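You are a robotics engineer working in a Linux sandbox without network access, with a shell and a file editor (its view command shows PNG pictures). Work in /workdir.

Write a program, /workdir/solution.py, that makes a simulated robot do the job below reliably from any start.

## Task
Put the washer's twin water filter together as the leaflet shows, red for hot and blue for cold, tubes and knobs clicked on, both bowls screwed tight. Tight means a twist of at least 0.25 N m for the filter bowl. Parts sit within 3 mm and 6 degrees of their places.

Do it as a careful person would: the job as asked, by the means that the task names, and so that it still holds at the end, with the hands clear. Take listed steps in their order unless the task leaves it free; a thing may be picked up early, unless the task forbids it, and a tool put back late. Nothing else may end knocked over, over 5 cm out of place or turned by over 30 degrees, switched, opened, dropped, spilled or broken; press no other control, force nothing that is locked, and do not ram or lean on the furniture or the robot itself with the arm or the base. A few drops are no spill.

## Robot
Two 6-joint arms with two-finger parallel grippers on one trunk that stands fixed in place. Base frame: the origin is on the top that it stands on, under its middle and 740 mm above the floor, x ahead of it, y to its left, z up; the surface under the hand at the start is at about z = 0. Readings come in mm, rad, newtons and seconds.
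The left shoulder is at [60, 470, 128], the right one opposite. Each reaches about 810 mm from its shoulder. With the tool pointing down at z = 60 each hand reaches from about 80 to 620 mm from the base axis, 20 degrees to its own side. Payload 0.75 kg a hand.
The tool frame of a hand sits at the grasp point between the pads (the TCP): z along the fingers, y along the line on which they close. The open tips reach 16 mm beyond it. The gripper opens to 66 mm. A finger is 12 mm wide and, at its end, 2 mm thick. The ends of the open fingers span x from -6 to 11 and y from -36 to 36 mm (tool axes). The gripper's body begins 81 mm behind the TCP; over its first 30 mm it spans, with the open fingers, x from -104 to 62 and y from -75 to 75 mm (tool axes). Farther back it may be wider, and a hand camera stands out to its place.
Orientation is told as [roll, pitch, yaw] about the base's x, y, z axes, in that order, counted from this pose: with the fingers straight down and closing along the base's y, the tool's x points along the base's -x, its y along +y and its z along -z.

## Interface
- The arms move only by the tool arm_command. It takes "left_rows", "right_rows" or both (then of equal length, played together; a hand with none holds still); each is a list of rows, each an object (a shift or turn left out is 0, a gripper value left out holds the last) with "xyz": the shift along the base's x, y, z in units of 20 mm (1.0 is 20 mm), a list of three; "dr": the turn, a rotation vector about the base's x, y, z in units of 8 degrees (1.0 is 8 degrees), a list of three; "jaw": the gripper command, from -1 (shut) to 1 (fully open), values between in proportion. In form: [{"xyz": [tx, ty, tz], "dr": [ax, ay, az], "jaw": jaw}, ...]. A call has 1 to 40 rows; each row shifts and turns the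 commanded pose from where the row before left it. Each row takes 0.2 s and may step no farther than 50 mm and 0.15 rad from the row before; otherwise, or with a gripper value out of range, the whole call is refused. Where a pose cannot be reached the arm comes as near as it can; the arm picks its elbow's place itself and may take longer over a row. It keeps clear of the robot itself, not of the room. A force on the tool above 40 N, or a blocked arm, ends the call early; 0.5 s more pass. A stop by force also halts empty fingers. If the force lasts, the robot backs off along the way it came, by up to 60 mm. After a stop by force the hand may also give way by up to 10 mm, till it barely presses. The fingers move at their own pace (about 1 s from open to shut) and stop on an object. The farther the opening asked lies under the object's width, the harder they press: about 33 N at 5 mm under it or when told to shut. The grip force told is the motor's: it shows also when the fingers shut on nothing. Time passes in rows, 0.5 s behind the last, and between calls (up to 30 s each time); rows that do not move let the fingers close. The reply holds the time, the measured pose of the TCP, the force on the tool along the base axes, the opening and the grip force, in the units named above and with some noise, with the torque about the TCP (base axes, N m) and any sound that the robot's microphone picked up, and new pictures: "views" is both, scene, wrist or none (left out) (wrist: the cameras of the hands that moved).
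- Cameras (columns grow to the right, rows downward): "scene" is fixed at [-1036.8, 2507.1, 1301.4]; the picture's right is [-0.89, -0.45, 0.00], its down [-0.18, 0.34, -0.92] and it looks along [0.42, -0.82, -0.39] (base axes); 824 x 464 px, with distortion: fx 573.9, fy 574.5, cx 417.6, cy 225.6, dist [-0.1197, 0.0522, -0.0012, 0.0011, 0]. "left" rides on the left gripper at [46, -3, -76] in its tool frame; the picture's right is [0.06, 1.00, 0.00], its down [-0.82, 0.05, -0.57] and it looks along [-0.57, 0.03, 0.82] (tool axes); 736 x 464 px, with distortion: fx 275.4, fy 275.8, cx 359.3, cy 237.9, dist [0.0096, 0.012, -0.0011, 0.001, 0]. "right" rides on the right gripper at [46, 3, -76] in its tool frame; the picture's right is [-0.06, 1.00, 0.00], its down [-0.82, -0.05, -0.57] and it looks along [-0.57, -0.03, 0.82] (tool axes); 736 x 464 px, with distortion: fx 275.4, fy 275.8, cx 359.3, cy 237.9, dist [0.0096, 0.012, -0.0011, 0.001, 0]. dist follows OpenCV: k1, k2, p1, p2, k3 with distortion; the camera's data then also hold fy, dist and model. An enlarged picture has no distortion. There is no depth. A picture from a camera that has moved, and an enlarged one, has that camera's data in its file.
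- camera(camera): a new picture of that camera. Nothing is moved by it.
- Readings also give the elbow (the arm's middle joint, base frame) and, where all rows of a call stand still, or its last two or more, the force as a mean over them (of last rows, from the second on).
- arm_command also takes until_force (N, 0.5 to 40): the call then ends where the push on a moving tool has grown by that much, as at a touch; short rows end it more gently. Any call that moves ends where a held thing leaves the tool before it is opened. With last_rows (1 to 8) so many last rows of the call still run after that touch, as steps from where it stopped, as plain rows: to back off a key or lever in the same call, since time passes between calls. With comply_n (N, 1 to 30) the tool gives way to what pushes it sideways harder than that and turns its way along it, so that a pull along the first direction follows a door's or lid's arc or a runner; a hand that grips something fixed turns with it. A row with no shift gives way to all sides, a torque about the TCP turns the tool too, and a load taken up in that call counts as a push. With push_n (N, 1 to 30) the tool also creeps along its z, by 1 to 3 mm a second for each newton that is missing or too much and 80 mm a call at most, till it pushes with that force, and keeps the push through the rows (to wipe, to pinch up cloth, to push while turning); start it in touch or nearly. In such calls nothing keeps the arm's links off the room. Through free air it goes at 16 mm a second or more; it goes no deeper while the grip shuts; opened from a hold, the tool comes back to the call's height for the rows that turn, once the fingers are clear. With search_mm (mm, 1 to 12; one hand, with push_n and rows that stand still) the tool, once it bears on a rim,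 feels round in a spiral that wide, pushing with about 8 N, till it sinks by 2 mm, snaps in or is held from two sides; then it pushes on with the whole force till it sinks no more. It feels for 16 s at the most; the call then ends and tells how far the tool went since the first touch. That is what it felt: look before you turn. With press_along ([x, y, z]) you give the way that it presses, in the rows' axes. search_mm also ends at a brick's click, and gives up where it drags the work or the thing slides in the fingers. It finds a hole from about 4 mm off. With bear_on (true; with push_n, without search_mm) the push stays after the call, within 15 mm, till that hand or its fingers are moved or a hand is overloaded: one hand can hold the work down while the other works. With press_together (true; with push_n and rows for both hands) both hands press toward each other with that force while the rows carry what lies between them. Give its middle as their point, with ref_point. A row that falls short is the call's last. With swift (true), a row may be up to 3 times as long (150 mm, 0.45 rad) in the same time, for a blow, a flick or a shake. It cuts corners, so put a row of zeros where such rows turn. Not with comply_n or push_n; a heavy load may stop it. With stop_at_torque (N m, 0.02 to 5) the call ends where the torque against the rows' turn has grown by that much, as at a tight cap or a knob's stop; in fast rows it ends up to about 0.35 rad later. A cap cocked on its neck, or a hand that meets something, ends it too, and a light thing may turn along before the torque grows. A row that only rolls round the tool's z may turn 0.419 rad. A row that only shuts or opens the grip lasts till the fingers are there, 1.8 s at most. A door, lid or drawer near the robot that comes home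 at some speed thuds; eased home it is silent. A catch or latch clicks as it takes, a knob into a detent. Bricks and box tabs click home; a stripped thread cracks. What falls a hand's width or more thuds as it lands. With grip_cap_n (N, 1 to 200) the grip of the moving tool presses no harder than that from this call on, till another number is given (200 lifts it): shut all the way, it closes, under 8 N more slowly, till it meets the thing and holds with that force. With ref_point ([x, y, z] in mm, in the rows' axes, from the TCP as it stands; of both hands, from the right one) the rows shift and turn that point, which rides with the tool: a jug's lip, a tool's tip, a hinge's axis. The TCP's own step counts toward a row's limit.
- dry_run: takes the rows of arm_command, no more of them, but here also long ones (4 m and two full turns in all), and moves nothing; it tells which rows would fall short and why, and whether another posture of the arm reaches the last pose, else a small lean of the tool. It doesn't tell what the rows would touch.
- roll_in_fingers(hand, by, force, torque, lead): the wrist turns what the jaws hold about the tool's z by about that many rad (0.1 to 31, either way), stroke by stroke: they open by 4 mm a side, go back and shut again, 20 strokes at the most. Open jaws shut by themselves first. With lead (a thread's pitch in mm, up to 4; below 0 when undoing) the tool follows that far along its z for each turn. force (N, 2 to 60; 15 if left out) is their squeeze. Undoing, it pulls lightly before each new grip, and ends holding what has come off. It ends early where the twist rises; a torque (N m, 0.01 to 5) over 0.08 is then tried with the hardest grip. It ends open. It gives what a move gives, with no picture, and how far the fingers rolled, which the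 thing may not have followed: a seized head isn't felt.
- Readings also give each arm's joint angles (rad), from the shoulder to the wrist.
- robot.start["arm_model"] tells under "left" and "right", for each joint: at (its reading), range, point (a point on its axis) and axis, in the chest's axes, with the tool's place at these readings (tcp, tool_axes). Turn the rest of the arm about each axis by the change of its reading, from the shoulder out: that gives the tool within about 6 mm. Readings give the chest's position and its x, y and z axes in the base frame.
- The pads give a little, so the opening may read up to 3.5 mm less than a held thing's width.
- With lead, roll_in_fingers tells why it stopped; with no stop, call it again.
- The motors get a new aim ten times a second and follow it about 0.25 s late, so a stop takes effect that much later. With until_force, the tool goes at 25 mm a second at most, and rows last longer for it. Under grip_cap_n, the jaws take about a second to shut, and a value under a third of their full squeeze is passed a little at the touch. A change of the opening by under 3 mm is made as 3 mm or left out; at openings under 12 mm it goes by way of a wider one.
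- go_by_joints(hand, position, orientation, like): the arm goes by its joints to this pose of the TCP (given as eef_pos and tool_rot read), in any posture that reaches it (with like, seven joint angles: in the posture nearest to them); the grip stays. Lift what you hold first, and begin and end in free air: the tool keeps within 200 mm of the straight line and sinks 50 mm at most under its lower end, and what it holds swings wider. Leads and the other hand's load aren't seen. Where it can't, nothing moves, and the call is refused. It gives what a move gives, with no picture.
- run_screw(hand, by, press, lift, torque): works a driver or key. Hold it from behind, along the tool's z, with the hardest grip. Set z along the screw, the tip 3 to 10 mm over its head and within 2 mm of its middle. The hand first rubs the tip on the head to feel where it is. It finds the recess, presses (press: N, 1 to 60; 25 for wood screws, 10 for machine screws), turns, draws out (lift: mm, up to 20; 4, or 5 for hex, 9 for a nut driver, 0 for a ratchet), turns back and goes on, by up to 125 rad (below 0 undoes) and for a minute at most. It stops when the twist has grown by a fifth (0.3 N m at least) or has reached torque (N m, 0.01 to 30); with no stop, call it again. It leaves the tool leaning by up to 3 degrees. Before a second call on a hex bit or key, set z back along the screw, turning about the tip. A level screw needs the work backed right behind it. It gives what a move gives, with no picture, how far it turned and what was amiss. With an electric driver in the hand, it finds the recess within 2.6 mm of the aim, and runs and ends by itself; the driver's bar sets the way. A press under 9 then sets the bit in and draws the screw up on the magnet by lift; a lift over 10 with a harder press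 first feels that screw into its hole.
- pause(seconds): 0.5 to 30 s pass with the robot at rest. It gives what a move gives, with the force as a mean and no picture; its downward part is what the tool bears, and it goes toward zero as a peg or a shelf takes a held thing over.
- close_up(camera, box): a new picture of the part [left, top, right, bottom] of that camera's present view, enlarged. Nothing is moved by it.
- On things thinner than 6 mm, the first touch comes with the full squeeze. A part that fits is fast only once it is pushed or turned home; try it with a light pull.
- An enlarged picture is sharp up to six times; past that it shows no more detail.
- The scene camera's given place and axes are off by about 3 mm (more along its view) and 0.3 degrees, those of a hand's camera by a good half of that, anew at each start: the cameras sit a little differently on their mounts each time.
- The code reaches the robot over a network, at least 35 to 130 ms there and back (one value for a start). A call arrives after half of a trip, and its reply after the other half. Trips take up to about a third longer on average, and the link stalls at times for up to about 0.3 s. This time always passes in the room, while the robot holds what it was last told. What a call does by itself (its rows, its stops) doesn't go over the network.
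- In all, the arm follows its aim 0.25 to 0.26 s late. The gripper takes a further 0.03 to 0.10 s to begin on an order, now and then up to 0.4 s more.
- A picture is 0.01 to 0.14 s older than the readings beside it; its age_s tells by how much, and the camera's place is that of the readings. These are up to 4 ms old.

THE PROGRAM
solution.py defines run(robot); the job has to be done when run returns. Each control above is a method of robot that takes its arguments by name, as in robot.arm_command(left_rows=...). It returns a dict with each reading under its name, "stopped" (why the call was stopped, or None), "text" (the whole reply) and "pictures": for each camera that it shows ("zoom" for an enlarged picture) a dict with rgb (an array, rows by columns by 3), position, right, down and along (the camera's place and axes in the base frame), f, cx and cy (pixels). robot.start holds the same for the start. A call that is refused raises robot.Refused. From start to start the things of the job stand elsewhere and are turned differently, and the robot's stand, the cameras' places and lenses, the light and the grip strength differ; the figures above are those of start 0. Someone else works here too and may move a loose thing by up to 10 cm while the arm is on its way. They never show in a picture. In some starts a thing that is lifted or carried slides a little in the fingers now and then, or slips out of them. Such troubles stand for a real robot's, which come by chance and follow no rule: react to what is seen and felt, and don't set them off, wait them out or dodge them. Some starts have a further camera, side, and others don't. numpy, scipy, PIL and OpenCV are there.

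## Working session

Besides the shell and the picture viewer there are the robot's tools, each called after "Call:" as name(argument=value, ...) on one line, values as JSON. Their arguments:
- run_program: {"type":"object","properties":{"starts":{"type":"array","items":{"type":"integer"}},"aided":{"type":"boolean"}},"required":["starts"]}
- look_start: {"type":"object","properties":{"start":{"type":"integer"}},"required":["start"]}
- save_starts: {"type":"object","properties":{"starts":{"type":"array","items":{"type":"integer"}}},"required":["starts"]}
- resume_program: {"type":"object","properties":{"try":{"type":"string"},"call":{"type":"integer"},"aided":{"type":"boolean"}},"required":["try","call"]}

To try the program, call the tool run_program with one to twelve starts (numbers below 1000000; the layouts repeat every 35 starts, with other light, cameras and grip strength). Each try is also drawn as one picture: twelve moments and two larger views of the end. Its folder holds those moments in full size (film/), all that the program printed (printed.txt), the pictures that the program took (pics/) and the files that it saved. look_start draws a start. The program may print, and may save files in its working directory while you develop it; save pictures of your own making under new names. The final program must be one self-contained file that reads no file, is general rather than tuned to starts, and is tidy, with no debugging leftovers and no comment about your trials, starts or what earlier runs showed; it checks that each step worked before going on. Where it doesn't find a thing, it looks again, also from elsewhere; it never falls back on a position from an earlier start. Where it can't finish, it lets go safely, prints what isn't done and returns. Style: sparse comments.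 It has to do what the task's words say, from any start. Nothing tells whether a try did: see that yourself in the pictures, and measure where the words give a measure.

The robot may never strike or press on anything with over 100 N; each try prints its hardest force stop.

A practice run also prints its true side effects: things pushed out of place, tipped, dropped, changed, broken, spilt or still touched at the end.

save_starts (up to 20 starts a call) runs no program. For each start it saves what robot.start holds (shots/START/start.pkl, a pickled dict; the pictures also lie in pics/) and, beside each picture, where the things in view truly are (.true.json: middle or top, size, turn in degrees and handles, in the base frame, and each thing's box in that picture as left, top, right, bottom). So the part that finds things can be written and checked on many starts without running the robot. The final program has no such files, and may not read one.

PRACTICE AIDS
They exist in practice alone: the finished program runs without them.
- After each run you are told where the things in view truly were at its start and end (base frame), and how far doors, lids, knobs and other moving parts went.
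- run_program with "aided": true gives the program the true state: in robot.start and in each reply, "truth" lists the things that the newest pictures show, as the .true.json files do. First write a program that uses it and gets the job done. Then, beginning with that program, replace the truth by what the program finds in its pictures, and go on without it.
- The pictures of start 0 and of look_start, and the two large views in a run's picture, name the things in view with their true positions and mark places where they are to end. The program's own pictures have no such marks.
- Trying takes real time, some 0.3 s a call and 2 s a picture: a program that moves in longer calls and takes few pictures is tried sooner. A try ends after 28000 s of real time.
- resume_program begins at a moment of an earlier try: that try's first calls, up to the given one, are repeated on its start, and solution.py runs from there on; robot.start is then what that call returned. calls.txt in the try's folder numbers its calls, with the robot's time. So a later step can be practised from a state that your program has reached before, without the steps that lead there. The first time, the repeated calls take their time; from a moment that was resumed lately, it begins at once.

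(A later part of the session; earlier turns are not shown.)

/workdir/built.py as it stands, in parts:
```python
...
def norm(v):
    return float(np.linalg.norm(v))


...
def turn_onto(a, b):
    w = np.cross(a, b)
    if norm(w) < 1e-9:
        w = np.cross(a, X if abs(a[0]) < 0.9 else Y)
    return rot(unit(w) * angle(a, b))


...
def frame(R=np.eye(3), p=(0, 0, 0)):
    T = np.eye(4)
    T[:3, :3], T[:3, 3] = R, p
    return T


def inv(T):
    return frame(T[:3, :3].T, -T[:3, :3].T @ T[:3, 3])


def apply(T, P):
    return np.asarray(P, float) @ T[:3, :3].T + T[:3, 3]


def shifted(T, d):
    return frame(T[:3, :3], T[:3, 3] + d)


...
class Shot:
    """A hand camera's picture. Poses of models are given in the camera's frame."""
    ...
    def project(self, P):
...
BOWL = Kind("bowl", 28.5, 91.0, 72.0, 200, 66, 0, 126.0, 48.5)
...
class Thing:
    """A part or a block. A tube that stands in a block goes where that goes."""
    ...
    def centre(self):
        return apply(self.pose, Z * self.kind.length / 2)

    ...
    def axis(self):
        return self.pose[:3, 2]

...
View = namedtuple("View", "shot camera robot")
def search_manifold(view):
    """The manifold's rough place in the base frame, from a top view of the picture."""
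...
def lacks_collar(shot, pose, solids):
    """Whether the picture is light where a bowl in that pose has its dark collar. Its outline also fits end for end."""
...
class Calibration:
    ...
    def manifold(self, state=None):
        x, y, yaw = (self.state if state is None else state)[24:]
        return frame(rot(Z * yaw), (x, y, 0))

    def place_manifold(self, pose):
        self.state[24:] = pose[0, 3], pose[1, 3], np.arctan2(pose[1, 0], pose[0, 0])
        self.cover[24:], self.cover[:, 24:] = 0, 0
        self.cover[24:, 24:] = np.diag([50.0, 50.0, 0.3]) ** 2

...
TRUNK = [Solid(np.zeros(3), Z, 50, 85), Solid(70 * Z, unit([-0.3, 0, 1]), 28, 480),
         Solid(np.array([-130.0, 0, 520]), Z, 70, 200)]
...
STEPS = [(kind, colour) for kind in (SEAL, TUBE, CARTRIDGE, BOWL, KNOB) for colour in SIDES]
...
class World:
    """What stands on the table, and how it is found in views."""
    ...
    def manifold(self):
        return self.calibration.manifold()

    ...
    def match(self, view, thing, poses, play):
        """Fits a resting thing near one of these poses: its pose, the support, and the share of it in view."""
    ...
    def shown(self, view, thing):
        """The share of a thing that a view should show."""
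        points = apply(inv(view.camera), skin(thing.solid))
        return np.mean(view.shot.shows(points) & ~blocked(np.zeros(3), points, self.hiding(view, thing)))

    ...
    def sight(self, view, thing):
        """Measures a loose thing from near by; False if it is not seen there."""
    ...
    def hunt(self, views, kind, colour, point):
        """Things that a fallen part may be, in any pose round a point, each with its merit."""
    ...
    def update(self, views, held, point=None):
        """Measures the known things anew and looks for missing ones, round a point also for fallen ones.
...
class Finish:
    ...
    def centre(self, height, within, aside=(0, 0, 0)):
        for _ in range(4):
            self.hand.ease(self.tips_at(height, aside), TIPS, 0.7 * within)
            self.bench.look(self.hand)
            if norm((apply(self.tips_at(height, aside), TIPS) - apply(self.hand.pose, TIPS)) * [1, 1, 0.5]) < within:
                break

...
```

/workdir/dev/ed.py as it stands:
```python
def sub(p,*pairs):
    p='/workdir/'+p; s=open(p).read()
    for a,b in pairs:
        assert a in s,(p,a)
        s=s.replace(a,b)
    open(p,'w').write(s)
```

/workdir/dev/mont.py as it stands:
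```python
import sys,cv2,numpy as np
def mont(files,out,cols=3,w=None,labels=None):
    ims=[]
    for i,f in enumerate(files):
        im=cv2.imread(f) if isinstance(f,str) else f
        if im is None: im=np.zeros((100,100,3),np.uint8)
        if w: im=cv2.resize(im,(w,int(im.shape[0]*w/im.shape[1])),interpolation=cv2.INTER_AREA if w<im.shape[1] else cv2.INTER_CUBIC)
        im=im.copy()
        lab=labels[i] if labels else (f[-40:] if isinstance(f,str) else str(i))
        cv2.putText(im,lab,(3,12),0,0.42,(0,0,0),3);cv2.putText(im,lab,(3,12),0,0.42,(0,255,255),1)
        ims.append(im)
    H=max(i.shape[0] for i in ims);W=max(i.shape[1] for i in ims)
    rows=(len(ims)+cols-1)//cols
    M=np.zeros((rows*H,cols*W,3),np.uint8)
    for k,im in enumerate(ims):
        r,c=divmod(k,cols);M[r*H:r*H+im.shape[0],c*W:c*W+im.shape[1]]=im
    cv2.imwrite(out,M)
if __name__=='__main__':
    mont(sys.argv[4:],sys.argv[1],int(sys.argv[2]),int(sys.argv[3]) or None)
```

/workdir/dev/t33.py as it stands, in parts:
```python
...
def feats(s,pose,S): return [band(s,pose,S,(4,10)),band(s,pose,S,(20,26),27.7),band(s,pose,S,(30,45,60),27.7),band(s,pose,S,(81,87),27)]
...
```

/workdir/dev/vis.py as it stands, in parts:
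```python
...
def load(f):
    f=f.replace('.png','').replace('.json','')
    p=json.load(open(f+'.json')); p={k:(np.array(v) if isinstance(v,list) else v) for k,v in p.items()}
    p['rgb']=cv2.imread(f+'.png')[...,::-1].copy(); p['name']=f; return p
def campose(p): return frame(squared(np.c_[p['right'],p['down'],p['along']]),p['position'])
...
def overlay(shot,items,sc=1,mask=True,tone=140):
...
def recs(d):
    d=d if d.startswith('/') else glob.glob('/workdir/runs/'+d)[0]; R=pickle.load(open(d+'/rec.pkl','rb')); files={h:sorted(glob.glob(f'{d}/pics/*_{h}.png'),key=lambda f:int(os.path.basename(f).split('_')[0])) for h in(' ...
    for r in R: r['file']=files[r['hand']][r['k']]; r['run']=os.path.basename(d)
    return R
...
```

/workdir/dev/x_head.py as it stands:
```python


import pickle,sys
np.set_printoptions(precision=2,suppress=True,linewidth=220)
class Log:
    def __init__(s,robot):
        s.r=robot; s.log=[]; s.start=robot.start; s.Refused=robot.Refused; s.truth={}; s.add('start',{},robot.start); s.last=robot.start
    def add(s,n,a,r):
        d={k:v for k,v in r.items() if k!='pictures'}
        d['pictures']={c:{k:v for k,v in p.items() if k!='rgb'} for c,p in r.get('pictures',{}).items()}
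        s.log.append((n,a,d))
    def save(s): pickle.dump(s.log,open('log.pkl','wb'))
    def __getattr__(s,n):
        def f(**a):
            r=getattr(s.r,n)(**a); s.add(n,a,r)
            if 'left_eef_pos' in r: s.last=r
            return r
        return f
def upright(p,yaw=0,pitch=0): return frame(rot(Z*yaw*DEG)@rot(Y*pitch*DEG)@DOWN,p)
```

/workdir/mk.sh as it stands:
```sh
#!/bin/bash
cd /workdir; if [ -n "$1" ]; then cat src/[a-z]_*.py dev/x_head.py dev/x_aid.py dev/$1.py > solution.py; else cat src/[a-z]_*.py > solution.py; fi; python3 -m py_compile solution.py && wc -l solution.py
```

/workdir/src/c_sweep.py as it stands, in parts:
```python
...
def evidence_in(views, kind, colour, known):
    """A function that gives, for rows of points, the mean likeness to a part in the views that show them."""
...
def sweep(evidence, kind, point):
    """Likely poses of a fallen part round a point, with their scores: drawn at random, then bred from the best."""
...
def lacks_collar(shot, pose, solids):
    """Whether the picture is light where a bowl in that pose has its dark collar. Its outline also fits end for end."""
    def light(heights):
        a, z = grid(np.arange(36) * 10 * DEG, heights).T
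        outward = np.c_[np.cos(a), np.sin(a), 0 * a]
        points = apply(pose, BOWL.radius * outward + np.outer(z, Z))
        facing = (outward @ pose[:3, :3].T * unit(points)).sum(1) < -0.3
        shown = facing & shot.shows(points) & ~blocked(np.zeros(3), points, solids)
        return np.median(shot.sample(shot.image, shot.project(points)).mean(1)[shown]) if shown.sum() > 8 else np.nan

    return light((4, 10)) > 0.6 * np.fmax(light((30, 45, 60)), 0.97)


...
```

```bash
cd /workdir/dev && ./r <<'E'
from vis import *
O=pickle.load(open('/tmp/t33.pkl','rb'))
def cls(o):
    if o['held']: return 'held'
    if abs(o['tilt']-90)<30: return 'lying near' if o['dist']<260 else 'lying far'
    return 'stand table' if o['z']<70 else 'stand seat'
rules={'max':lambda f:f[0]>.6*np.fmax(f[2],.97),'.62':lambda f:f[0]>.62*f[2],'.66':lambda f:f[0]>.66*f[2],'.7':lambda f:f[0]>.7*f[2],'lin':lambda f:f[0]>.2+.42*f[2],'min':lambda f:f[0]>np.fmin(.6,.75*f[2])}
for c in ('lying near','lying far','stand table','stand seat'):
    L=[o for o in O if cls(o)==c]; W=[o for o in L if o['wsup']>.4 and o['b'][0]==o['b'][0]]
    print(c,len(L),len(W),{k:(int(sum(r(o['a']) for o in L)),int(sum(not r(o['b']) for o in W))) for k,r in rules.items()})
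print([(o['run'],o['call'],round(o['sup'],2),round(o['wsup'],2),int(o['dist']),np.round(o['a'],2),np.round(o['b'],2)) for o in O if rules['min'](o['a'])])
E
```

```text
lying near 258 210 {'max': (0, 20), '.62': (0, 34), '.66': (0, 42), '.7': (0, 47), 'lin': (0, 30), 'min': (0, 12)}
lying far 355 326 {'max': (7, 11), '.62': (18, 13), '.66': (18, 15), '.7': (15, 20), 'lin': (16, 10), 'min': (13, 6)}
stand table 215 36 {'max': (0, 3), '.62': (0, 3), '.66': (0, 3), '.7': (0, 3), 'lin': (0, 3), 'min': (0, 0)}
stand seat 63 37 {'max': (0, 13), '.62': (0, 2), '.66': (0, 2), '.7': (0, 2), 'lin': (0, 2), 'min': (0, 2)}
[('038_start14', 77, 0.71, 0.57, 421, array([0.61, 0.8 , 0.8 , 0.87], dtype=float32), array([0.86, 0.82, 0.79, 0.41], dtype=float32)), ('038_start3', 197, 0.59, 0.76, 687, array([0.73, 0.65, 0.69, 0.38], dtype=float32), array([0.36, 0.72, 0.68, 0.73], dtype=float32)), ('038_start4', 68, 0.68, 0.69, 403, array([0.61, 0.64, 0.7 , 0.79], dtype=float32), array([0.79, 0.7 , 0.7 , 0.35], dtype=float32)), ('039_start105', 31, 0.74, 0.64, 499, array([0.56, 0.55, 0.64, 0.76], dtype=float32), array([0.76, 0.65, 0.63, 0.29], dtype=float32)), ('039_start144', 27, 0.78, 0.64, 559, array([0.6 , 1.05, 1.15, 1.21], dtype=float32), array([0.98, 1.21, 1.16, 0.86], dtype=float32)), ('040_start219', 35, 0.59, 0.63, 430, array([0.52, 0.61, 0.67, 0.73], dtype=float32), array([0.75, 0.75, 0.68, 0.24], dtype=float32)), ('042_start307', 33, 0.66, 0.6, 441, array([0.6 , 0.65, 0.69, 0.8 ], dtype=float32), array([0.8 , 0.78, 0.68, 0.35], dtype=float32)), ('042_start307', 64, 0.75, 0.47, 537, array([0.7 , 0.96, 1.16, 1.01], dtype=float32), array([1.01, 1.06, 1.16, 0.73], dtype=float32)), ('043_start350', 27, 0.77, 0.65, 496, array([0.51, 0.56, 0.63, 0.73], dtype=float32), array([0.72, 0.65,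 0.62, 0.28], dtype=float32)), ('043_start350', 31, 0.75, 0.64, 498, array([0.54, 0.59, 0.63, 0.74], dtype=float32), array([0.72, 0.63, 0.62, 0.32], dtype=float32)), ('043_start359', 31, 0.71, 0.6, 425, array([0.57, 0.74, 0.67, 0.77], dtype=float32), array([0.77, 0.77, 0.68, 0.36], dtype=float32)), ('043_start364', 27, 0.81, 0.73, 474, array([0.54, 0.77, 0.7 , 0.76], dtype=float32), array([0.74, 0.63, 0.7 , 0.59], dtype=float32)), ('043_start364', 31, 0.67, 0.56, 469, array([0.65, 0.75, 0.77, 0.83], dtype=float32), array([0.83, 0.73, 0.76, 0.35], dtype=float32))]
```

```bash
cd /workdir/dev && ./r <<'E'
from ed import sub
sub('src/c_sweep.py',
('''"""Whether the picture is light where a bowl in that pose has its dark collar. Its outline also fits end for end."""''',
 '''"""Whether a near bowl is light where it has its dark collar in that pose. Its outline also fits end for end."""'''),
('return light((4, 10)) > 0.6 * np.fmax(light((30, 45, 60)), 0.97)','return norm(pose[:3, 3]) < 360 and light((4, 10)) > np.fmin(0.75 * light((30, 45, 60)), 0.6)'))
E
cat > /tmp/t34.py <<'E'
from vis import *
d='/workdir/runs/044_start1103/pics/'
r0=[r for r in recs('043_start340') if r['hand']=='left'][20]; mount=r0['args'][1]
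def view(n,tone=None):
    p=load(d+'%d_left'%n); s=Shot(p,mount,66)
    t=np.median(s.image[s.free>0].reshape(-1,3),0) if tone is None else tone
    s.image/=np.float32(t); return View(s,campose(p),TRUNK),t
_,tone=view(499)
V=[view(n,tone)[0] for n in (489,491,493,495,497)]
w=World(); w.calibration.place_manifold(search_manifold(V[1])); w.found_manifold=True
print(w.manifold[:3,3])
for s,t in w.hunt(V,BOWL,None,np.array([140,150,0.])): print('hunt',s,t.centre,t.axis)
for sc,pose in sweep(evidence_in(V,BOWL,None,[]),BOWL,np.array([140,150,0.])): print('  ','%.2f'%sc,apply(pose,45.5*Z).round(),pose[:3,2].round(1))
for n in (499,502):
  for sg in (1,-1):
    v=view(n,tone)[0]; th=Thing(BOWL,None,frame(turn_onto(Z,sg*np.array([-.66,.75,0]))),fallen=True); th.pose=shifted(th.pose,np.array([138,148,29])-th.centre)
    w.loose=[th]; w.fitted=[s for s in STEPS if s!=(BOWL,'red')]; w.fitted_=w.fitted
    w.parts=lambda without=None:[t for t in w.loose if t is not without]
    w.update([v],[]); print(n,sg,[(str(t),t is th,t.centre.round(),t.axis.round(1)) for t in w.loose if t.kind is BOWL],w.sight(v,th))
E
./r < /tmp/t34.py
```

```text
[105. -65.   0.]
hunt 0.7777777777777778 [121.92 157.8   27.82] [ 0.68 -0.73  0.07]
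   0.60 [126. 167.  44.] [ 0.7 -0.6  0.4]
   0.59 [132. 173.  65.] [ 0.5 -0.8 -0.2]
   0.58 [115. 159.  28.] [ 0.7 -0.7  0.1]
   0.57 [123. 163.  49.] [ 0.7 -0.7 -0.2]
   0.55 [123. 120.  41.] [ 0.5  0.8 -0.3]
   0.54 [138. 155.  50.] [ 0.1 -0.7 -0.7]
   0.54 [121. 133.  57.] [ 0.6  0.7 -0.4]
   0.54 [134. 151.  40.] [-0.7  0.7 -0.3]
499 1 [('bowl', True, array([138., 148.,  29.]), array([-0.7,  0.8, -0. ]))] True
499 -1 [('bowl', False, array([138., 148.,  28.]), array([-0.6,  0.8,  0. ]))] True
502 1 [('bowl', True, array([138., 148.,  29.]), array([-0.7,  0.8,  0. ]))] True
502 -1 [('bowl', True, array([138., 148.,  29.]), array([ 0.7, -0.8,  0. ]))] False
```

```bash
cd /workdir/dev && cat > /tmp/t34b.py <<'E'
exec(open('/tmp/t34.py').read().split('for sc,pose')[0])
import t33
th=t
ims=[];ls=[]
for v in V:
    pose,sup,share=w.match(v,th,[th.pose],7); T=inv(v.camera)@pose
    u=v.shot.project(apply(T,45.5*Z))[0]; u=np.clip(u,80,np.array([736,464])-80).astype(int)
    im=overlay(v.shot,[(th.outline,T)],2,False,150)[(u[1]-80)*2:(u[1]+80)*2,(u[0]-80)*2:(u[0]+80)*2]
    ims.append(im); ls.append('%.2f %d'%(sup,norm(T[:3,3]))); print(np.round(t33.feats(v.shot,T,[]),2),lacks_collar(v.shot,T,[]),w.shown(v,th))
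mont(ims,'/tmp/m.png',5,labels=ls)
E
./r < /tmp/t34b.py
```

```text
[105. -65.   0.]
hunt 0.7777777777777778 [121.92 157.8   27.82] [ 0.68 -0.73  0.07]
[ nan  nan  nan 1.21] False 0.45
[ nan  nan 0.91 0.52] False 0.43333333333333335
[ nan 1.12 1.12 0.92] False 0.8
[nan nan nan nan] False 0.0
[nan nan nan nan] False 0.08333333333333333
```

View /tmp/m.png

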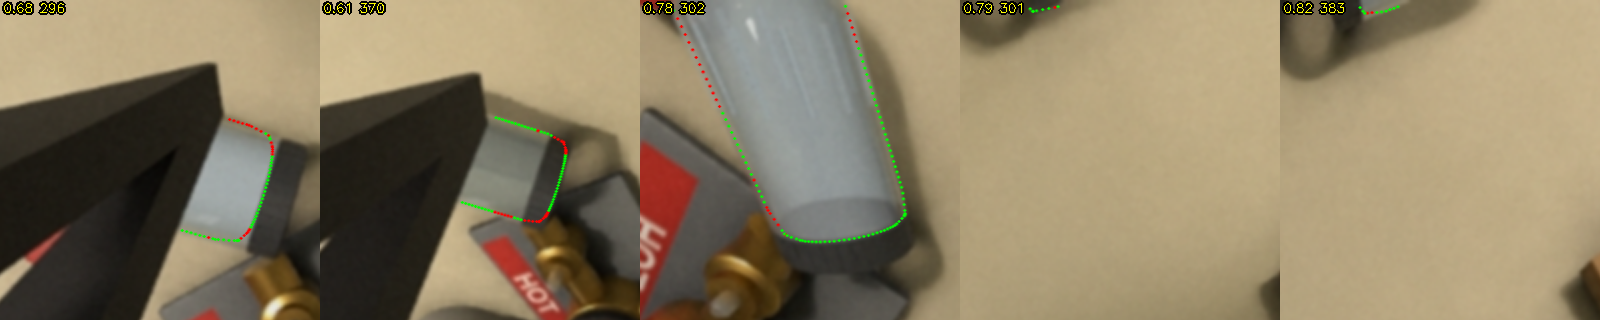

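```bash
cd /workdir && cp -r src backup/src_046 && ./mk.sh all && awk 'length>120' src/*.py; df -h /workdir | tail -1
```

```text
2325 solution.py
/dev/vda        252G   11G   71G  13% /
```

Call:
run_program(starts=[1103,401,402,403,404,405,406,407], aided=true)

```text
start 1103: the program ran to its end; ended at 879 s after 555 calls; force stops 0; side effects: none; picture: runs/046_start1103/film.png
truly, at the start (base frame, mm): filter manifold middle [132.0, -62.0, 31.0], turned -94.0 degrees; bowl seal middle [48.0, 267.0, 5.0], turned -75.0 degrees; red cartridge middle [246.0, 18.0, 34.0], turned -48.0 degrees; bowl seal middle [-69.0, -86.0, 5.0], turned 77.0 degrees; blue cartridge middle [141.0, 275.0, 34.0], turned -111.0 degrees; strainer tube middle [231.0, 322.0, 42.0], turned -123.0 degrees; filter bowl middle [251.0, 178.0, 28.0], turned 68.0 degrees; red valve knob middle [72.0, 162.0, 11.0], turned 73.0 degrees; strainer tube middle [307.0, -257.0, 42.0], turned -95.0 degrees; filter bowl middle [272.0, -102.0, 28.0], turned 22.0 degrees; blue valve knob middle [216.0, -428.0, 11.0], turned -141.0 degrees; holder block middle [307.0, -257.0, 11.0], turned -95.0 degrees; leaflet middle [478.0, -80.0, 133.0], turned -97.0 degrees; holder block middle [231.0, 322.0, 11.0], turned -123.0 degrees
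truly, at the end (base frame, mm): filter manifold middle [131.0, -61.0, 31.0], turned -94.0 degrees; bowl seal middle [135.0, -4.0, 44.0], turned -28.0 degrees; red cartridge middle [135.0, -3.0, 74.0], turned -48.0 degrees; bowl seal middle [128.0, -119.0, 44.0], turned 174.0 degrees; blue cartridge middle [127.0, -118.0, 74.0], turned -19.0 degrees; strainer tube middle [136.0, -3.0, 82.0], turned -135.0 degrees; filter bowl middle [136.0, -3.0, 94.0], turned -151.0 degrees; red valve knob middle [141.0, 66.0, 57.0], turned 69.0 degrees; strainer tube middle [127.0, -119.0, 82.0], turned -119.0 degrees; filter bowl middle [127.0, -119.0, 94.0], turned -66.0 degrees; blue valve knob middle [122.0, -189.0, 57.0], turned 142.0 degrees; holder block middle [230.0, 323.0, 11.0], turned -123.0 degrees; holder block middle [307.0, -258.0, 11.0], turned -96.0 degrees
fitted 10 230MB s s s high17 +push_home t t c c c b b b b k k

start 401: the program ran to its end; ended at 1286 s after 892 calls; force stops 0; side effects: none; picture: runs/046_start401/film.png
truly, at the start (base frame, mm): filter manifold middle [293.0, -21.0, 31.0], turned -88.0 degrees; bowl seal middle [429.0, 127.0, 5.0], turned 71.0 degrees; red cartridge middle [186.0, -212.0, 34.0], turned -31.0 degrees; bowl seal middle [188.0, -385.0, 5.0], turned -136.0 degrees; blue cartridge middle [239.0, 340.0, 34.0], turned 103.0 degrees; strainer tube middle [283.0, 262.0, 42.0], turned -97.0 degrees; filter bowl middle [417.0, -105.0, 28.0], turned -128.0 degrees; strainer tube middle [405.0, -312.0, 42.0], turned -59.0 degrees; filter bowl middle [537.0, -416.0, 28.0], turned -75.0 degrees; blue valve knob middle [295.0, -350.0, 11.0], turned -36.0 degrees; leaflet middle [596.0, -108.0, 133.0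], turned -87.0 degrees; holder block middle [283.0, 262.0, 11.0], turned -97.0 degrees; holder block middle [405.0, -312.0, 11.0], turned -59.0 degrees
truly, at the end (base frame, mm): filter manifold middle [291.0, -18.0, 31.0], turned -88.0 degrees; bowl seal middle [287.0, 39.0, 44.0], turned 136.0 degrees; red cartridge middle [288.0, 40.0, 74.0], turned -166.0 degrees; bowl seal middle [294.0, -76.0, 44.0], turned -79.0 degrees; blue cartridge middle [292.0, -76.0, 74.0], turned 12.0 degrees; strainer tube middle [288.0, 40.0, 82.0], turned -96.0 degrees; filter bowl middle [288.0, 40.0, 94.0], turned -135.0 degrees; red valve knob middle [286.0, 110.0, 57.0], turned 134.0 degrees; strainer tube middle [293.0, -76.0, 82.0], turned -24.0 degrees; filter bowl middle [293.0, -76.0, 94.0], turned 38.0 degrees; blue valve knob middle [295.0, -146.0, 57.0], turned 30.0 degrees; holder block middle [405.0, -313.0, 11.0], turned -59.0 degrees; holder block middle [282.0, 262.0, 11.0], turned -97.0 degrees
fitted 10 270MB s s high11 +push_home high11 +push_home high11 +push_home high11 +push_home s +take_over high9 +push_home high11 +take_up !stopped in row 3 (right hand): the held thing left the tool; the comma#287 s +take_over high10 +push_home high12 +take_up s s t t c high3 +push_home +push_home c c b b b b b k k

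start 402: the program ran to its end; ended at 877 s after 564 calls; force stops 0; side effects: none; picture: runs/046_start402/film.png
truly, at the start (base frame, mm): filter manifold middle [255.0, 53.0, 31.0], turned -87.0 degrees; bowl seal middle [126.0, 197.0, 5.0], turned -58.0 degrees; red cartridge middle [266.0, -357.0, 34.0], turned 143.0 degrees; bowl seal middle [473.0, -205.0, 5.0], turned -77.0 degrees; blue cartridge middle [421.0, 318.0, 34.0], turned 108.0 degrees; strainer tube middle [329.0, 381.0, 42.0], turned -94.0 degrees; filter bowl middle [444.0, 172.0, 28.0], turned 20.0 degrees; red valve knob middle [542.0, 431.0, 11.0], turned 28.0 degrees; strainer tube middle [294.0, -244.0, 42.0], turned -106.0 degrees; filter bowl middle [432.0, 11.0, 28.0], turned -32.0 degrees; blue valve knob middle [372.0, -166.0, 11.0], turned -42.0 degrees; holder block middle [294.0, -244.0, 11.0], turned -106.0 degrees; leaflet middle [635.0, 81.0, 133.0], turned -88.0 degrees; holder block middle [329.0, 381.0, 11.0], turned -94.0 degrees
truly, at the end (base frame, mm): filter manifold middle [254.0, 49.0, 31.0], turned -88.0 degrees; bowl seal middle [251.0, 106.0, 44.0], turned -19.0 degrees; red cartridge middle [251.0, 106.0, 75.0], turned 134.0 degrees; bowl seal middle [256.0, -10.0, 44.0], turned -47.0 degrees; blue cartridge middle [256.0, -9.0, 74.0], turned 167.0 degrees; strainer tube middle [252.0, 107.0, 82.0], turned -118.0 degrees; filter bowl middle [252.0, 107.0, 94.0], turned -105.0 degrees; red valve knob middle [249.0, 177.0, 57.0], turned -58.0 degrees; strainer tube middle [256.0, -9.0, 82.0], turned -83.0 degrees; filter bowl middle [256.0, -9.0, 94.0], turned 162.0 degrees; blue valve knob middle [259.0, -79.0, 57.0], turned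 -7.0 degrees; holder block middle [331.0, 380.0, 11.0], turned -94.0 degrees; holder block middle [294.0, -245.0, 11.0], turned -106.0 degrees
fitted 10 228MB s s s t t c c c b b b b b k k

start 403: the program ran to its end; ended at 1001 s after 590 calls; force stops 1, the hardest at 91 N; side effects: none; picture: runs/046_start403/film.png
truly, at the start (base frame, mm): filter manifold middle [132.0, -62.0, 31.0], turned -94.0 degrees; bowl seal middle [48.0, 267.0, 5.0], turned -75.0 degrees; red cartridge middle [246.0, 18.0, 34.0], turned -48.0 degrees; bowl seal middle [-69.0, -86.0, 5.0], turned 77.0 degrees; blue cartridge middle [141.0, 275.0, 34.0], turned -111.0 degrees; filter bowl middle [251.0, 178.0, 28.0], turned 68.0 degrees; red valve knob middle [72.0, 162.0, 11.0], turned 73.0 degrees; strainer tube middle [307.0, -257.0, 42.0], turned -95.0 degrees; filter bowl middle [272.0, -102.0, 28.0], turned 22.0 degrees; blue valve knob middle [216.0, -428.0, 11.0], turned -141.0 degrees; leaflet middle [478.0, -80.0, 133.0], turned -97.0 degrees; holder block middle [307.0, -257.0, 11.0], turned -95.0 degrees; holder block middle [231.0, 322.0, 11.0], turned -123.0 degrees
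truly, at the end (base frame, mm): filter manifold middle [131.0, -61.0, 31.0], turned -94.0 degrees; bowl seal middle [135.0, -3.0, 44.0], turned -22.0 degrees; red cartridge middle [135.0, -2.0, 74.0], turned -61.0 degrees; blue cartridge middle [126.0, -119.0, 74.0], turned -105.0 degrees; strainer tube middle [135.0, -3.0, 82.0], turned -137.0 degrees; filter bowl middle [135.0, -3.0, 94.0], turned -79.0 degrees; red valve knob middle [140.0, 67.0, 57.0], turned 71.0 degrees; strainer tube middle [127.0, -119.0, 82.0], turned -123.0 degrees; filter bowl middle [127.0, -119.0, 94.0], turned 147.0 degrees; blue valve knob middle [122.0, -189.0, 57.0], turned 156.0 degrees; holder block middle [307.0, -257.0, 11.0], turned -95.0 degrees
fitted 10 366MB s s t t c c c b b b !stopped in row 35 (right hand): the held thing left the tool; the comm#384 b !stopped in row 20 (right hand): the force on the tool passed its limit#399 b b b k k

start 404: the program ran to its end; ended at 1069 s after 669 calls; force stops 1, the hardest at 40 N; side effects: none; picture: runs/046_start404/film.png
truly, at the start (base frame, mm): filter manifold middle [267.0, -60.0, 31.0], turned -95.0 degrees; bowl seal middle [491.0, 179.0, 5.0], turned -40.0 degrees; red cartridge middle [417.0, -372.0, 34.0], turned 91.0 degrees; bowl seal middle [206.0, -296.0, 5.0], turned -63.0 degrees; blue cartridge middle [390.0, 120.0, 34.0], turned 145.0 degrees; strainer tube middle [285.0, 179.0, 42.0], turned -108.0 degrees; filter bowl middle [187.0, 349.0, 28.0], turned 54.0 degrees; red valve knob middle [389.0, 356.0, 11.0], turned 144.0 degrees; strainer tube middle [345.0, -374.0, 42.0], turned -57.0 degrees; filter bowl middle [389.0, -270.0, 28.0], turned 3.0 degrees; blue valve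 knob middle [388.0, -148.0, 11.0], turned -110.0 degrees; holder block middle [285.0, 179.0, 11.0], turned -108.0 degrees; holder block middle [345.0, -374.0, 11.0], turned -57.0 degrees; leaflet middle [634.0, -134.0, 133.0], turned -87.0 degrees
truly, at the end (base frame, mm): filter manifold middle [266.0, -60.0, 31.0], turned -95.0 degrees; bowl seal middle [272.0, -2.0, 44.0], turned -48.0 degrees; red cartridge middle [272.0, -2.0, 75.0], turned 7.0 degrees; bowl seal middle [261.0, -117.0, 44.0], turned -60.0 degrees; blue cartridge middle [261.0, -117.0, 74.0], turned 155.0 degrees; strainer tube middle [272.0, -2.0, 82.0], turned -108.0 degrees; filter bowl middle [272.0, -2.0, 94.0], turned 99.0 degrees; red valve knob middle [278.0, 68.0, 57.0], turned 80.0 degrees; strainer tube middle [261.0, -118.0, 82.0], turned -30.0 degrees; filter bowl middle [261.0, -118.0, 94.0], turned -163.0 degrees; blue valve knob middle [255.0, -187.0, 57.0], turned -26.0 degrees; holder block middle [344.0, -375.0, 11.0], turned -57.0 degrees; holder block middle [285.0, 178.0, 11.0], turned -108.0 degrees
fitted 10 276MB s !stopped in row 1 (left hand): the held thing left the tool; the comman#68 s +take_over s high16 +push_home +push_home high4 +push_home high4 +push_home s +take_over high4 +push_home t t +search +push_home c c c b b b b k k

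start 405: the program ran to its end; ended at 995 s after 620 calls; force stops 0; side effects: none; picture: runs/046_start405/film.png
truly, at the start (base frame, mm): filter manifold middle [204.0, -10.0, 31.0], turned 63.0 degrees; bowl seal middle [229.0, 215.0, 5.0], turned -94.0 degrees; red cartridge middle [286.0, -222.0, 34.0], turned 4.0 degrees; bowl seal middle [409.0, 63.0, 5.0], turned 109.0 degrees; blue cartridge middle [120.0, 225.0, 34.0], turned -114.0 degrees; strainer tube middle [376.0, 413.0, 42.0], turned -80.0 degrees; filter bowl middle [534.0, 269.0, 28.0], turned -157.0 degrees; red valve knob middle [271.0, 362.0, 11.0], turned -104.0 degrees; strainer tube middle [397.0, -195.0, 42.0], turned -121.0 degrees; filter bowl middle [390.0, 215.0, 28.0], turned 77.0 degrees; blue valve knob middle [412.0, -354.0, 11.0], turned 139.0 degrees; holder block middle [397.0, -195.0, 11.0], turned -121.0 degrees; leaflet middle [630.0, -27.0, 133.0], turned -95.0 degrees; holder block middle [376.0, 413.0, 11.0], turned -80.0 degrees
truly, at the end (base frame, mm): filter manifold middle [204.0, -9.0, 31.0], turned 64.0 degrees; bowl seal middle [230.0, 42.0, 44.0], turned 155.0 degrees; red cartridge middle [177.0, -62.0, 74.0], turned 26.0 degrees; bowl seal middle [176.0, -62.0, 44.0], turned -71.0 degrees; blue cartridge middle [229.0, 42.0, 74.0], turned 172.0 degrees; strainer tube middle [229.0, 43.0, 82.0], turned 134.0 degrees; filter bowl middle [178.0, -61.0, 94.0], turned 23.0 degrees; red valve knob middle [147.0, -124.0, 57.0], turned 37.0 degrees; strainer tube middle [178.0, -61.0, 82.0], turned -59.0 degrees; filter bowl middle [229.0, 43.0, 94.0], turned -164.0 degrees; blue valve knob middle [261.0, 105.0, 57.0], turned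 -6.0 degrees; holder block middle [375.0, 414.0, 11.0], turned -80.0 degrees; holder block middle [398.0, -194.0, 11.0], turned -121.0 degrees
fitted 10 228MB s s high17 +push_home t t c c b b b b b k !the red knob is not where it was#500 k k k k

start 406: the program ran to its end; ended at 918 s after 613 calls; force stops 0; side effects: none; picture: runs/046_start406/film.png
truly, at the start (base frame, mm): filter manifold middle [215.0, -35.0, 31.0], turned 117.0 degrees; red cartridge middle [199.0, -247.0, 34.0], turned 109.0 degrees; bowl seal middle [400.0, 16.0, 5.0], turned -60.0 degrees; blue cartridge middle [209.0, 173.0, 34.0], turned 3.0 degrees; strainer tube middle [293.0, 384.0, 42.0], turned -126.0 degrees; filter bowl middle [449.0, 156.0, 28.0], turned -2.0 degrees; red valve knob middle [378.0, 445.0, 11.0], turned -111.0 degrees; strainer tube middle [423.0, -224.0, 42.0], turned -123.0 degrees; filter bowl middle [295.0, -405.0, 28.0], turned -148.0 degrees; blue valve knob middle [397.0, -146.0, 11.0], turned -164.0 degrees; holder block middle [423.0, -224.0, 11.0], turned -123.0 degrees; leaflet middle [632.0, -25.0, 133.0], turned -84.0 degrees; holder block middle [293.0, 384.0, 11.0], turned -126.0 degrees
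truly, at the end (base frame, mm): filter manifold middle [214.0, -34.0, 31.0], turned 117.0 degrees; red cartridge middle [241.0, -86.0, 74.0], turned 176.0 degrees; bowl seal middle [242.0, -86.0, 44.0], turned -65.0 degrees; blue cartridge middle [188.0, 18.0, 74.0], turned -51.0 degrees; filter bowl middle [188.0, 18.0, 94.0], turned -111.0 degrees; red valve knob middle [273.0, -147.0, 57.0], turned -36.0 degrees; filter bowl middle [241.0, -85.0, 94.0], turned 23.0 degrees; holder block middle [293.0, 383.0, 11.0], turned -126.0 degrees; holder block middle [423.0, -224.0, 11.0], turned -123.0 degrees
fitted 10 228MB s high15 +push_home s high9 +push_home t +search t c c b b b b k k high3 k

start 407: the program ran to its end; ended at 1069 s after 659 calls; force stops 0; side effects: none; picture: runs/046_start407/film.png
truly, at the start (base frame, mm): filter manifold middle [223.0, 165.0, 31.0], turned 3.0 degrees; bowl seal middle [161.0, 351.0, 5.0], turned -176.0 degrees; red cartridge middle [423.0, -440.0, 34.0], turned -20.0 degrees; bowl seal middle [51.0, -299.0, 5.0], turned 4.0 degrees; blue cartridge middle [515.0, 149.0, 34.0], turned 174.0 degrees; strainer tube middle [348.0, 311.0, 42.0], turned -64.0 degrees; filter bowl middle [404.0, -113.0, 28.0], turned -105.0 degrees; red valve knob middle [464.0, 329.0, 11.0], turned 147.0 degrees; strainer tube middle [482.0, -328.0, 42.0], turned -77.0 degrees; filter bowl middle [299.0, -330.0, 28.0], turned 175.0 degrees; blue valve knob middle [239.0, -433.0, 11.0], turned -53.0 degrees; holder block middle [482.0, -328.0, 11.0], turned -77.0 degrees; holder block middle [348.0, 311.0, 11.0], turned -64.0 degrees; leaflet middle [650.0, -109.0, 133.0], turned -86.0 degrees
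truly, at the end (base frame, mm): filter manifold middle [222.0, 165.0, 31.0], turned 3.0 degrees; bowl seal middle [281.0, 169.0, 44.0], turned -54.0 degrees; red cartridge middle [165.0, 162.0, 74.0], turned 147.0 degrees; bowl seal middle [164.0, 162.0, 44.0], turned 57.0 degrees; blue cartridge middle [280.0, 168.0, 74.0], turned 24.0 degrees; strainer tube middle [280.0, 168.0, 82.0], turned 130.0 degrees; filter bowl middle [280.0, 168.0, 94.0], turned 149.0 degrees; red valve knob middle [95.0, 158.0, 57.0], turned 180.0 degrees; strainer tube middle [164.0, 162.0, 82.0], turned 24.0 degrees; filter bowl middle [164.0, 162.0, 94.0], turned -157.0 degrees; blue valve knob middle [350.0, 172.0, 57.0], turned -152.0 degrees; holder block middle [347.0, 312.0, 11.0], turned -64.0 degrees; holder block middle [483.0, -329.0, 11.0], turned -77.0 degrees
fitted 10 276MB s s !stopped in row 20 (left hand): the held thing left the tool; the comma#76 s s t t +push_home c c c +push_home b b b b k k k
```

```bash
cd /workdir && grep -n -E '^(==|!!|RECOVER|PICK|SET| hunt| update| take_over| inspect| push_| take_up|  SOUND| load|DROP| sight)' runs/046_start403/trace.txt | awk '/== bowl/{f=1} f' | cut -c1-260 | head -70; cat dev/show.py | head -30; cat src/f_space.py
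```

```text
103:== bowl red #266 t459
104:PICK #266 bowl left [252. 175.  27.] tilt 89 grip 60
105: update #269 1 cbo:0.88 missing []
106: sight #269 bowl 0.89/155 [251.45 175.41  25.18] T[251 178  28]/90
107: sight #271 bowl 0.88/142 [253.15 175.49  25.42] T[251 178  28]/90
108: sight #273 bowl 0.90/141 [252.67 175.51  25.86] T[251 178  28]/90
109: load #278 0.81/111 [14.78  0.04 16.6 ] [-0.86  0.   -0.51] w 55.9
110:SET #278 [280. 180.   0.] 1.0
111: load #280 0.77/109 [15.39 -0.08 16.03] [-0.86  0.   -0.52] w 55.9
113: sight #286 bowl 0.78/142 [280.81 180.09  46.09] T[276 184  46]/0
114:== bowl red #287 t498
115:PICK #287 bowl left [281. 180.  46.] tilt 1 grip 0
116: update #289 1 cbo:0.87 missing []
117: sight #289 bowl 0.88/185 [278.04 180.73  46.32] T[276 184  46]/0
118: sight #291 bowl 0.83/184 [278.6  180.3   45.76] T[276 184  46]/0
119: load #296 0.79/154 [-0.57  0.06 36.24] [-0. -0. -1.] w 54.5
135: inspect #371 bowl 0.74/184 high 0.1 R[-58.1  -0.1  94. ]/0
136:== bowl blue #373 t622
137:PICK #373 bowl right [ 270. -106.   27.] tilt 89 grip 60
138: update #376 1 cbl:0.91 cbo:0.80 missing []
139: sight #376 bowl 0.79/185 [ 271.   -103.53   27.15] T[ 272 -102   28]/90
140: sight #378 bowl 0.79/184 [ 271.09 -105.     28.09] T[ 272 -102   28]/90
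141: load #383 0.71/162 [-14.93  -0.27  16.54] [ 0.87  0.01 -0.49] w 55.7
142:SET #383 [ 360. -400.    0.] 1.0
143:  SOUND #384 ['heard: thud']
144:!! follow #384 stopped in row 35 (right hand): the held thing left the tool; the commanded pose is now the measured one
145:RECOVER #384
146: hunt #398 bowl 4 [('0.97', array([ 478., -410.,   24.]), 88, 'T[ 480 -404   28]/90')]
147: update #398 4 cbl:0.85 ckn:0.94 cbo:0.00 cbo:0.97 cbo:0.00 cbo:0.00 cbo:0.10 cbo:0.82 cbo:0.15 cbo:0.00 missing []
148:== bowl blue #398 t674
149:PICK #398 bowl right [ 478. -410.   24.] tilt 88 grip 60
150:!! follow #399 stopped in row 20 (right hand): the force on the tool passed its limit at 91 N (the readings are from after the stop); the commanded pose is now the measured one
151:RECOVER #399
152: update #414 4 cbo:0.91 missing []
153:== bowl blue #414 t713
154:PICK #414 bowl right [ 476. -406.   24.] tilt 88 grip 90
155: update #416 1 cbo:0.66 missing []
156: sight #416 bowl 0.85/213 [ 474.74 -407.38   28.3 ] T[ 480 -404   28]/90
157: sight #418 bowl 0.75/210 [ 475.3  -407.46   29.17] T[ 480 -404   28]/90
158: load #423 0.63/169 [ 0.    0.29 10.48] [-1. -0. -0.] w 55.0
159:SET #423 [ 376. -388.   28.] 0.0
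160: load #425 0.68/169 [-0.3  -0.28 10.92] [-1.   -0.   -0.01] w 55.0
162: sight #431 bowl 0.76/194 [ 420.06 -396.2    26.34] T[ 424 -392   28]/90
163:== bowl blue #432 t747
164:PICK #432 bowl right [ 420. -396.   26.] tilt 88 grip 60
165: update #434 1 cbo:0.87 missing []
166: sight #434 bowl 0.89/148 [ 418.92 -394.57   28.37] T[ 424 -392   28]/90
167: sight #436 bowl 0.76/134 [ 419.83 -395.33   28.57] T[ 424 -392   28]/90
168: load #441 0.77/113 [14.08 -0.02 19.34] [-0.87 -0.   -0.5 ] w 55.9
169:SET #441 [ 400. -400.    0.] 1.0
170: load #443 0.64/110 [14.51  0.04 18.74] [-0.88 -0.   -0.48] w 55.9
172: sight #449 bowl 0.83/143 [ 401.4  -398.52   45.23] T[ 406 -393   46]/0
173:== bowl blue #450 t781
174:PICK #450 bowl right [ 401. -399.   45.] tilt 1 grip 0
175: update #452 1 cbo:0.81 missing []
176: sight #452 bowl 0.84/185 [ 400.97 -395.95   46.82] T[ 406 -393   46]/0
177: sight #454 bowl 0.83/186 [ 400.66 -396.87   46.06] T[ 406 -393   46]/0
178: load #459 0.87/154 [-0.56  0.29 36.17] [ 0.01 -0.02 -1.  ] w 54.5
196: inspect #529 bowl 0.64/184 high 0.1 R[58.1  0.1 94. ]/0
197:== knob red #531 t903
198:PICK #531 red knob left [ 72. 160.  11.] tilt 0 grip 0
199: update #534 1 ckn:0.94 missing []
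200: sight #534 red knob 0.94/66 [ 73.28 160.67  10.75] T[ 72 162  11]/0
201: sight #536 red knob 0.98/66 [ 73.51 160.68  11.17] T[ 72 162  11]/0
202: load #541 0.95/41 [ 0.69  0.15 13.74] [ 0.03 -0.   -1.  ] w 35.0
209:  SOUND #552 ['heard: snap']
211: inspect #558 knob 1.00/66 high 1.1 R[-128.3    0.    57. ]/0
212:== knob blue #560 t950
213:PICK #560 blue knob right [ 213. -429.   11.] tilt 0 grip 15
214: update #563 1 ckn:1.00 missing []
from vis import *
# show.py run cols scale box(or -) calls...
R={r['call']:r for r in recs(sys.argv[1])}; box=None if sys.argv[4]=='-' else eval(sys.argv[4])
cs=[min(R,key=lambda k:abs(k-int(c))) for c in sys.argv[5:]]
mont([drawrec(R[c],float(sys.argv[3]),box) for c in cs],'/tmp/m.png',int(sys.argv[2]),labels=['#%d '%c+' '.join('%.2f'%f['support'] for f in R[c]['fits']) for c in cs])


TRUNK = [Solid(np.zeros(3), Z, 50, 85), Solid(70 * Z, unit([-0.3, 0, 1]), 28, 480),
         Solid(np.array([-130.0, 0, 520]), Z, 70, 200)]
WALLS = [Box(frame(p=(0, side * 760, 0)), np.array([900, 100, 900])) for side in (-1, 1)]
PILLAR = Box(frame(p=(-100, -700, 0)), np.array([300, 100, 900]))
PINCH, TIPS = np.array([1.5, 0, 10]), np.array([4, 0, 16.6])


def backed(T, distance):
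    return shifted(T, -distance * T[:3, 2])


def rod(a, b, radius):
    return Solid(a, unit(b - a), radius, norm(b - a))


def arm_base(arm):
    foot = flat(arm.shoulder)
    tiers = [Solid(foot, Z, radius, height) for radius, height in ((112, 22), (90, 120), (72, 170))]
    return tiers + [Box(frame(p=foot - 130 * X), np.array([70, 55, 80]))]


def arm_links(arm, q):
    elbow, wrist, T = arm.links(q)
    return [rod(arm.shoulder, elbow, 50), rod(elbow, wrist, 50), rod(apply(T, 17 * Z), apply(T, -230 * Z), 115)]


def gripper_cloud(opening):
    """Points on the gripper in the tool's frame, each with the radius of a ball around it."""
    back, along, out, side = grid([0, 6, 13, 21, 30, 40, 52, 65, 80], [0, 0.5, 1], [0, 1], [-1, 1]).T
    fingers = np.c_[(10 + 0.18 * back) * along - (3 + 0.36 * back) * (1 - along),
                    side * (opening / 2 + out * (2.5 + 0.42 * back)), 16.6 - back, 0.04 * back]
    face = grid(np.linspace(-100, 58, 11), np.linspace(-71, 71, 10), [-87], [7])
    camera = grid([46, 64], [-18, 0, 18], [-80], [10])
    housing = grid(np.linspace(-80, 40, 4), [-52, 0, 52], [-112, -145], [28])
    return np.vstack([fingers, face, camera, housing])


def distances(points, obstacle):
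    if isinstance(obstacle, Box):
        beyond = np.abs(apply(inv(obstacle.pose), points)) - obstacle.half
    else:
        e = points - obstacle.foot
        z = e @ obstacle.axis
        beyond = np.c_[np.sqrt(np.maximum((e * e).sum(1) - z * z, 0)) - obstacle.radius,
                       np.maximum(-z, z - obstacle.length)]
    return np.sqrt((np.maximum(beyond, 0) ** 2).sum(1)) + np.minimum(beyond.max(1), 0)


class Space:
    """Clearances of one arm, and of what it holds, among obstacles."""

    def __init__(self, arm, obstacles, opening, load=None):
        self.arm, self.obstacles, self.cloud = arm, obstacles, gripper_cloud(opening)
        if load is not None:
            self.cloud = np.vstack([self.cloud, np.c_[load, np.zeros(len(load))]])

    def gap(self, q, low=False):
        """The least clearance. Height counts for less than room; in `low` moves only where it runs out."""
        elbow, wrist, T = self.arm.links(q)
        links = np.vstack([np.linspace(wrist, elbow, 8), self.arm.corner(q)])
        points = np.vstack([apply(T, self.cloud[:, :3]), links])
        radii = np.r_[self.cloud[:, 3], [45] * 8, 28]
        least = (points[:, 2] - radii).min()
        least = min(least, 15 + least / 5)
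        if low:
            least = 60 if (points[:, 2] - 2.5 * np.minimum(radii, 7) - np.maximum(radii - 7, 0)).min() > 0 else -1
        outer = np.array([distances(np.vstack([apply(T, -60 * Z), links]), o).min() for o in self.obstacles])
        for k in np.argsort(outer):
            if outer[k] - 170 < min(least, 60):
                least = min(least, (distances(points, self.obstacles[k]) - radii).min())
        return least

    def along(self, poses, slack=0.0):
        """The least clearance over low tool poses; -inf if one is out of reach."""
        qs = [self.arm.solve(T, slack) for T in poses]
        if any(q is None for q in qs) or np.ptp(qs, axis=0).max() > 1.5:
            return -np.inf
        return min(self.gap(q, True) for q in qs)

    def ways_up(self, q):
        T = self.arm.pose(q)
        lifts = [self.arm.solve(shifted(T, Z * height), 0.05) for height in (40, 100, 170)]
        raised = q.copy()
        raised[1:5] = -0.2, 1.55, q[3], np.clip(q[1] + q[2] + q[4] - 1.35, 0.9, 1.9)
        return [q] + [lift for lift in lifts if lift is not None and np.abs(lift - q).max() < 1] + [raised]

    def leg(self, a, b):
        """Samples of a straight leg in joint space: joint angles, clearances, and their spacing in mm."""
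        length = norm((b - a) * [520, 480, 380, 220, 220, 110])
        qs = np.linspace(a, b, int(length / 25) + 2)
        return qs, np.array([self.gap(q) for q in qs]), length / (len(qs) - 1)

    def route(self, start, goal, speed):
        """Joint angles for each row of a roomy way, going slowly where it is tight; None if there is none."""
        nodes = self.ways_up(start) + self.ways_up(goal)[::-1]
        best = [(0.0, [])] + [(np.inf, None)] * (len(nodes) - 1)
        for i, k in itertools.combinations(range(len(nodes)), 2):
            if best[i][0] + 100 * norm(nodes[k] - nodes[i]) < min(best[k][0], best[-1][0]):
                qs, gaps, step = self.leg(nodes[i], nodes[k])
                cost = best[i][0] + 30 + step * np.sum(1 + (np.maximum(40 - gaps[1:], 0) / 12) ** 4)
                if cost < best[k][0] and gaps[1:].min() > min(2, gaps[0]):
                    best[k] = cost, best[i][1] + [(qs, gaps)]
            if i == 0 and k == len(nodes) - 1 and best[k][1] and best[k][1][0][1].min() > 40:
                break
        if best[-1][1] is None:
            return None
        path = []
        for qs, gaps in best[-1][1]:
            poses = [self.arm.pose(q) for q in qs]
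            paces = np.clip(np.minimum(gaps[1:], gaps[:-1]), 12, speed)
            rows = np.cumsum([0] + [steps(A, B, pace, pace / 330) for A, B, pace in zip(poses, poses[1:], paces)])
            at = np.interp(np.linspace(0, rows[-1], int(rows[-1]) + 2)[1:], rows, np.linspace(0, 1, len(qs)))
            path += [qs[0] + t * (qs[-1] - qs[0]) for t in at]
        return path
```

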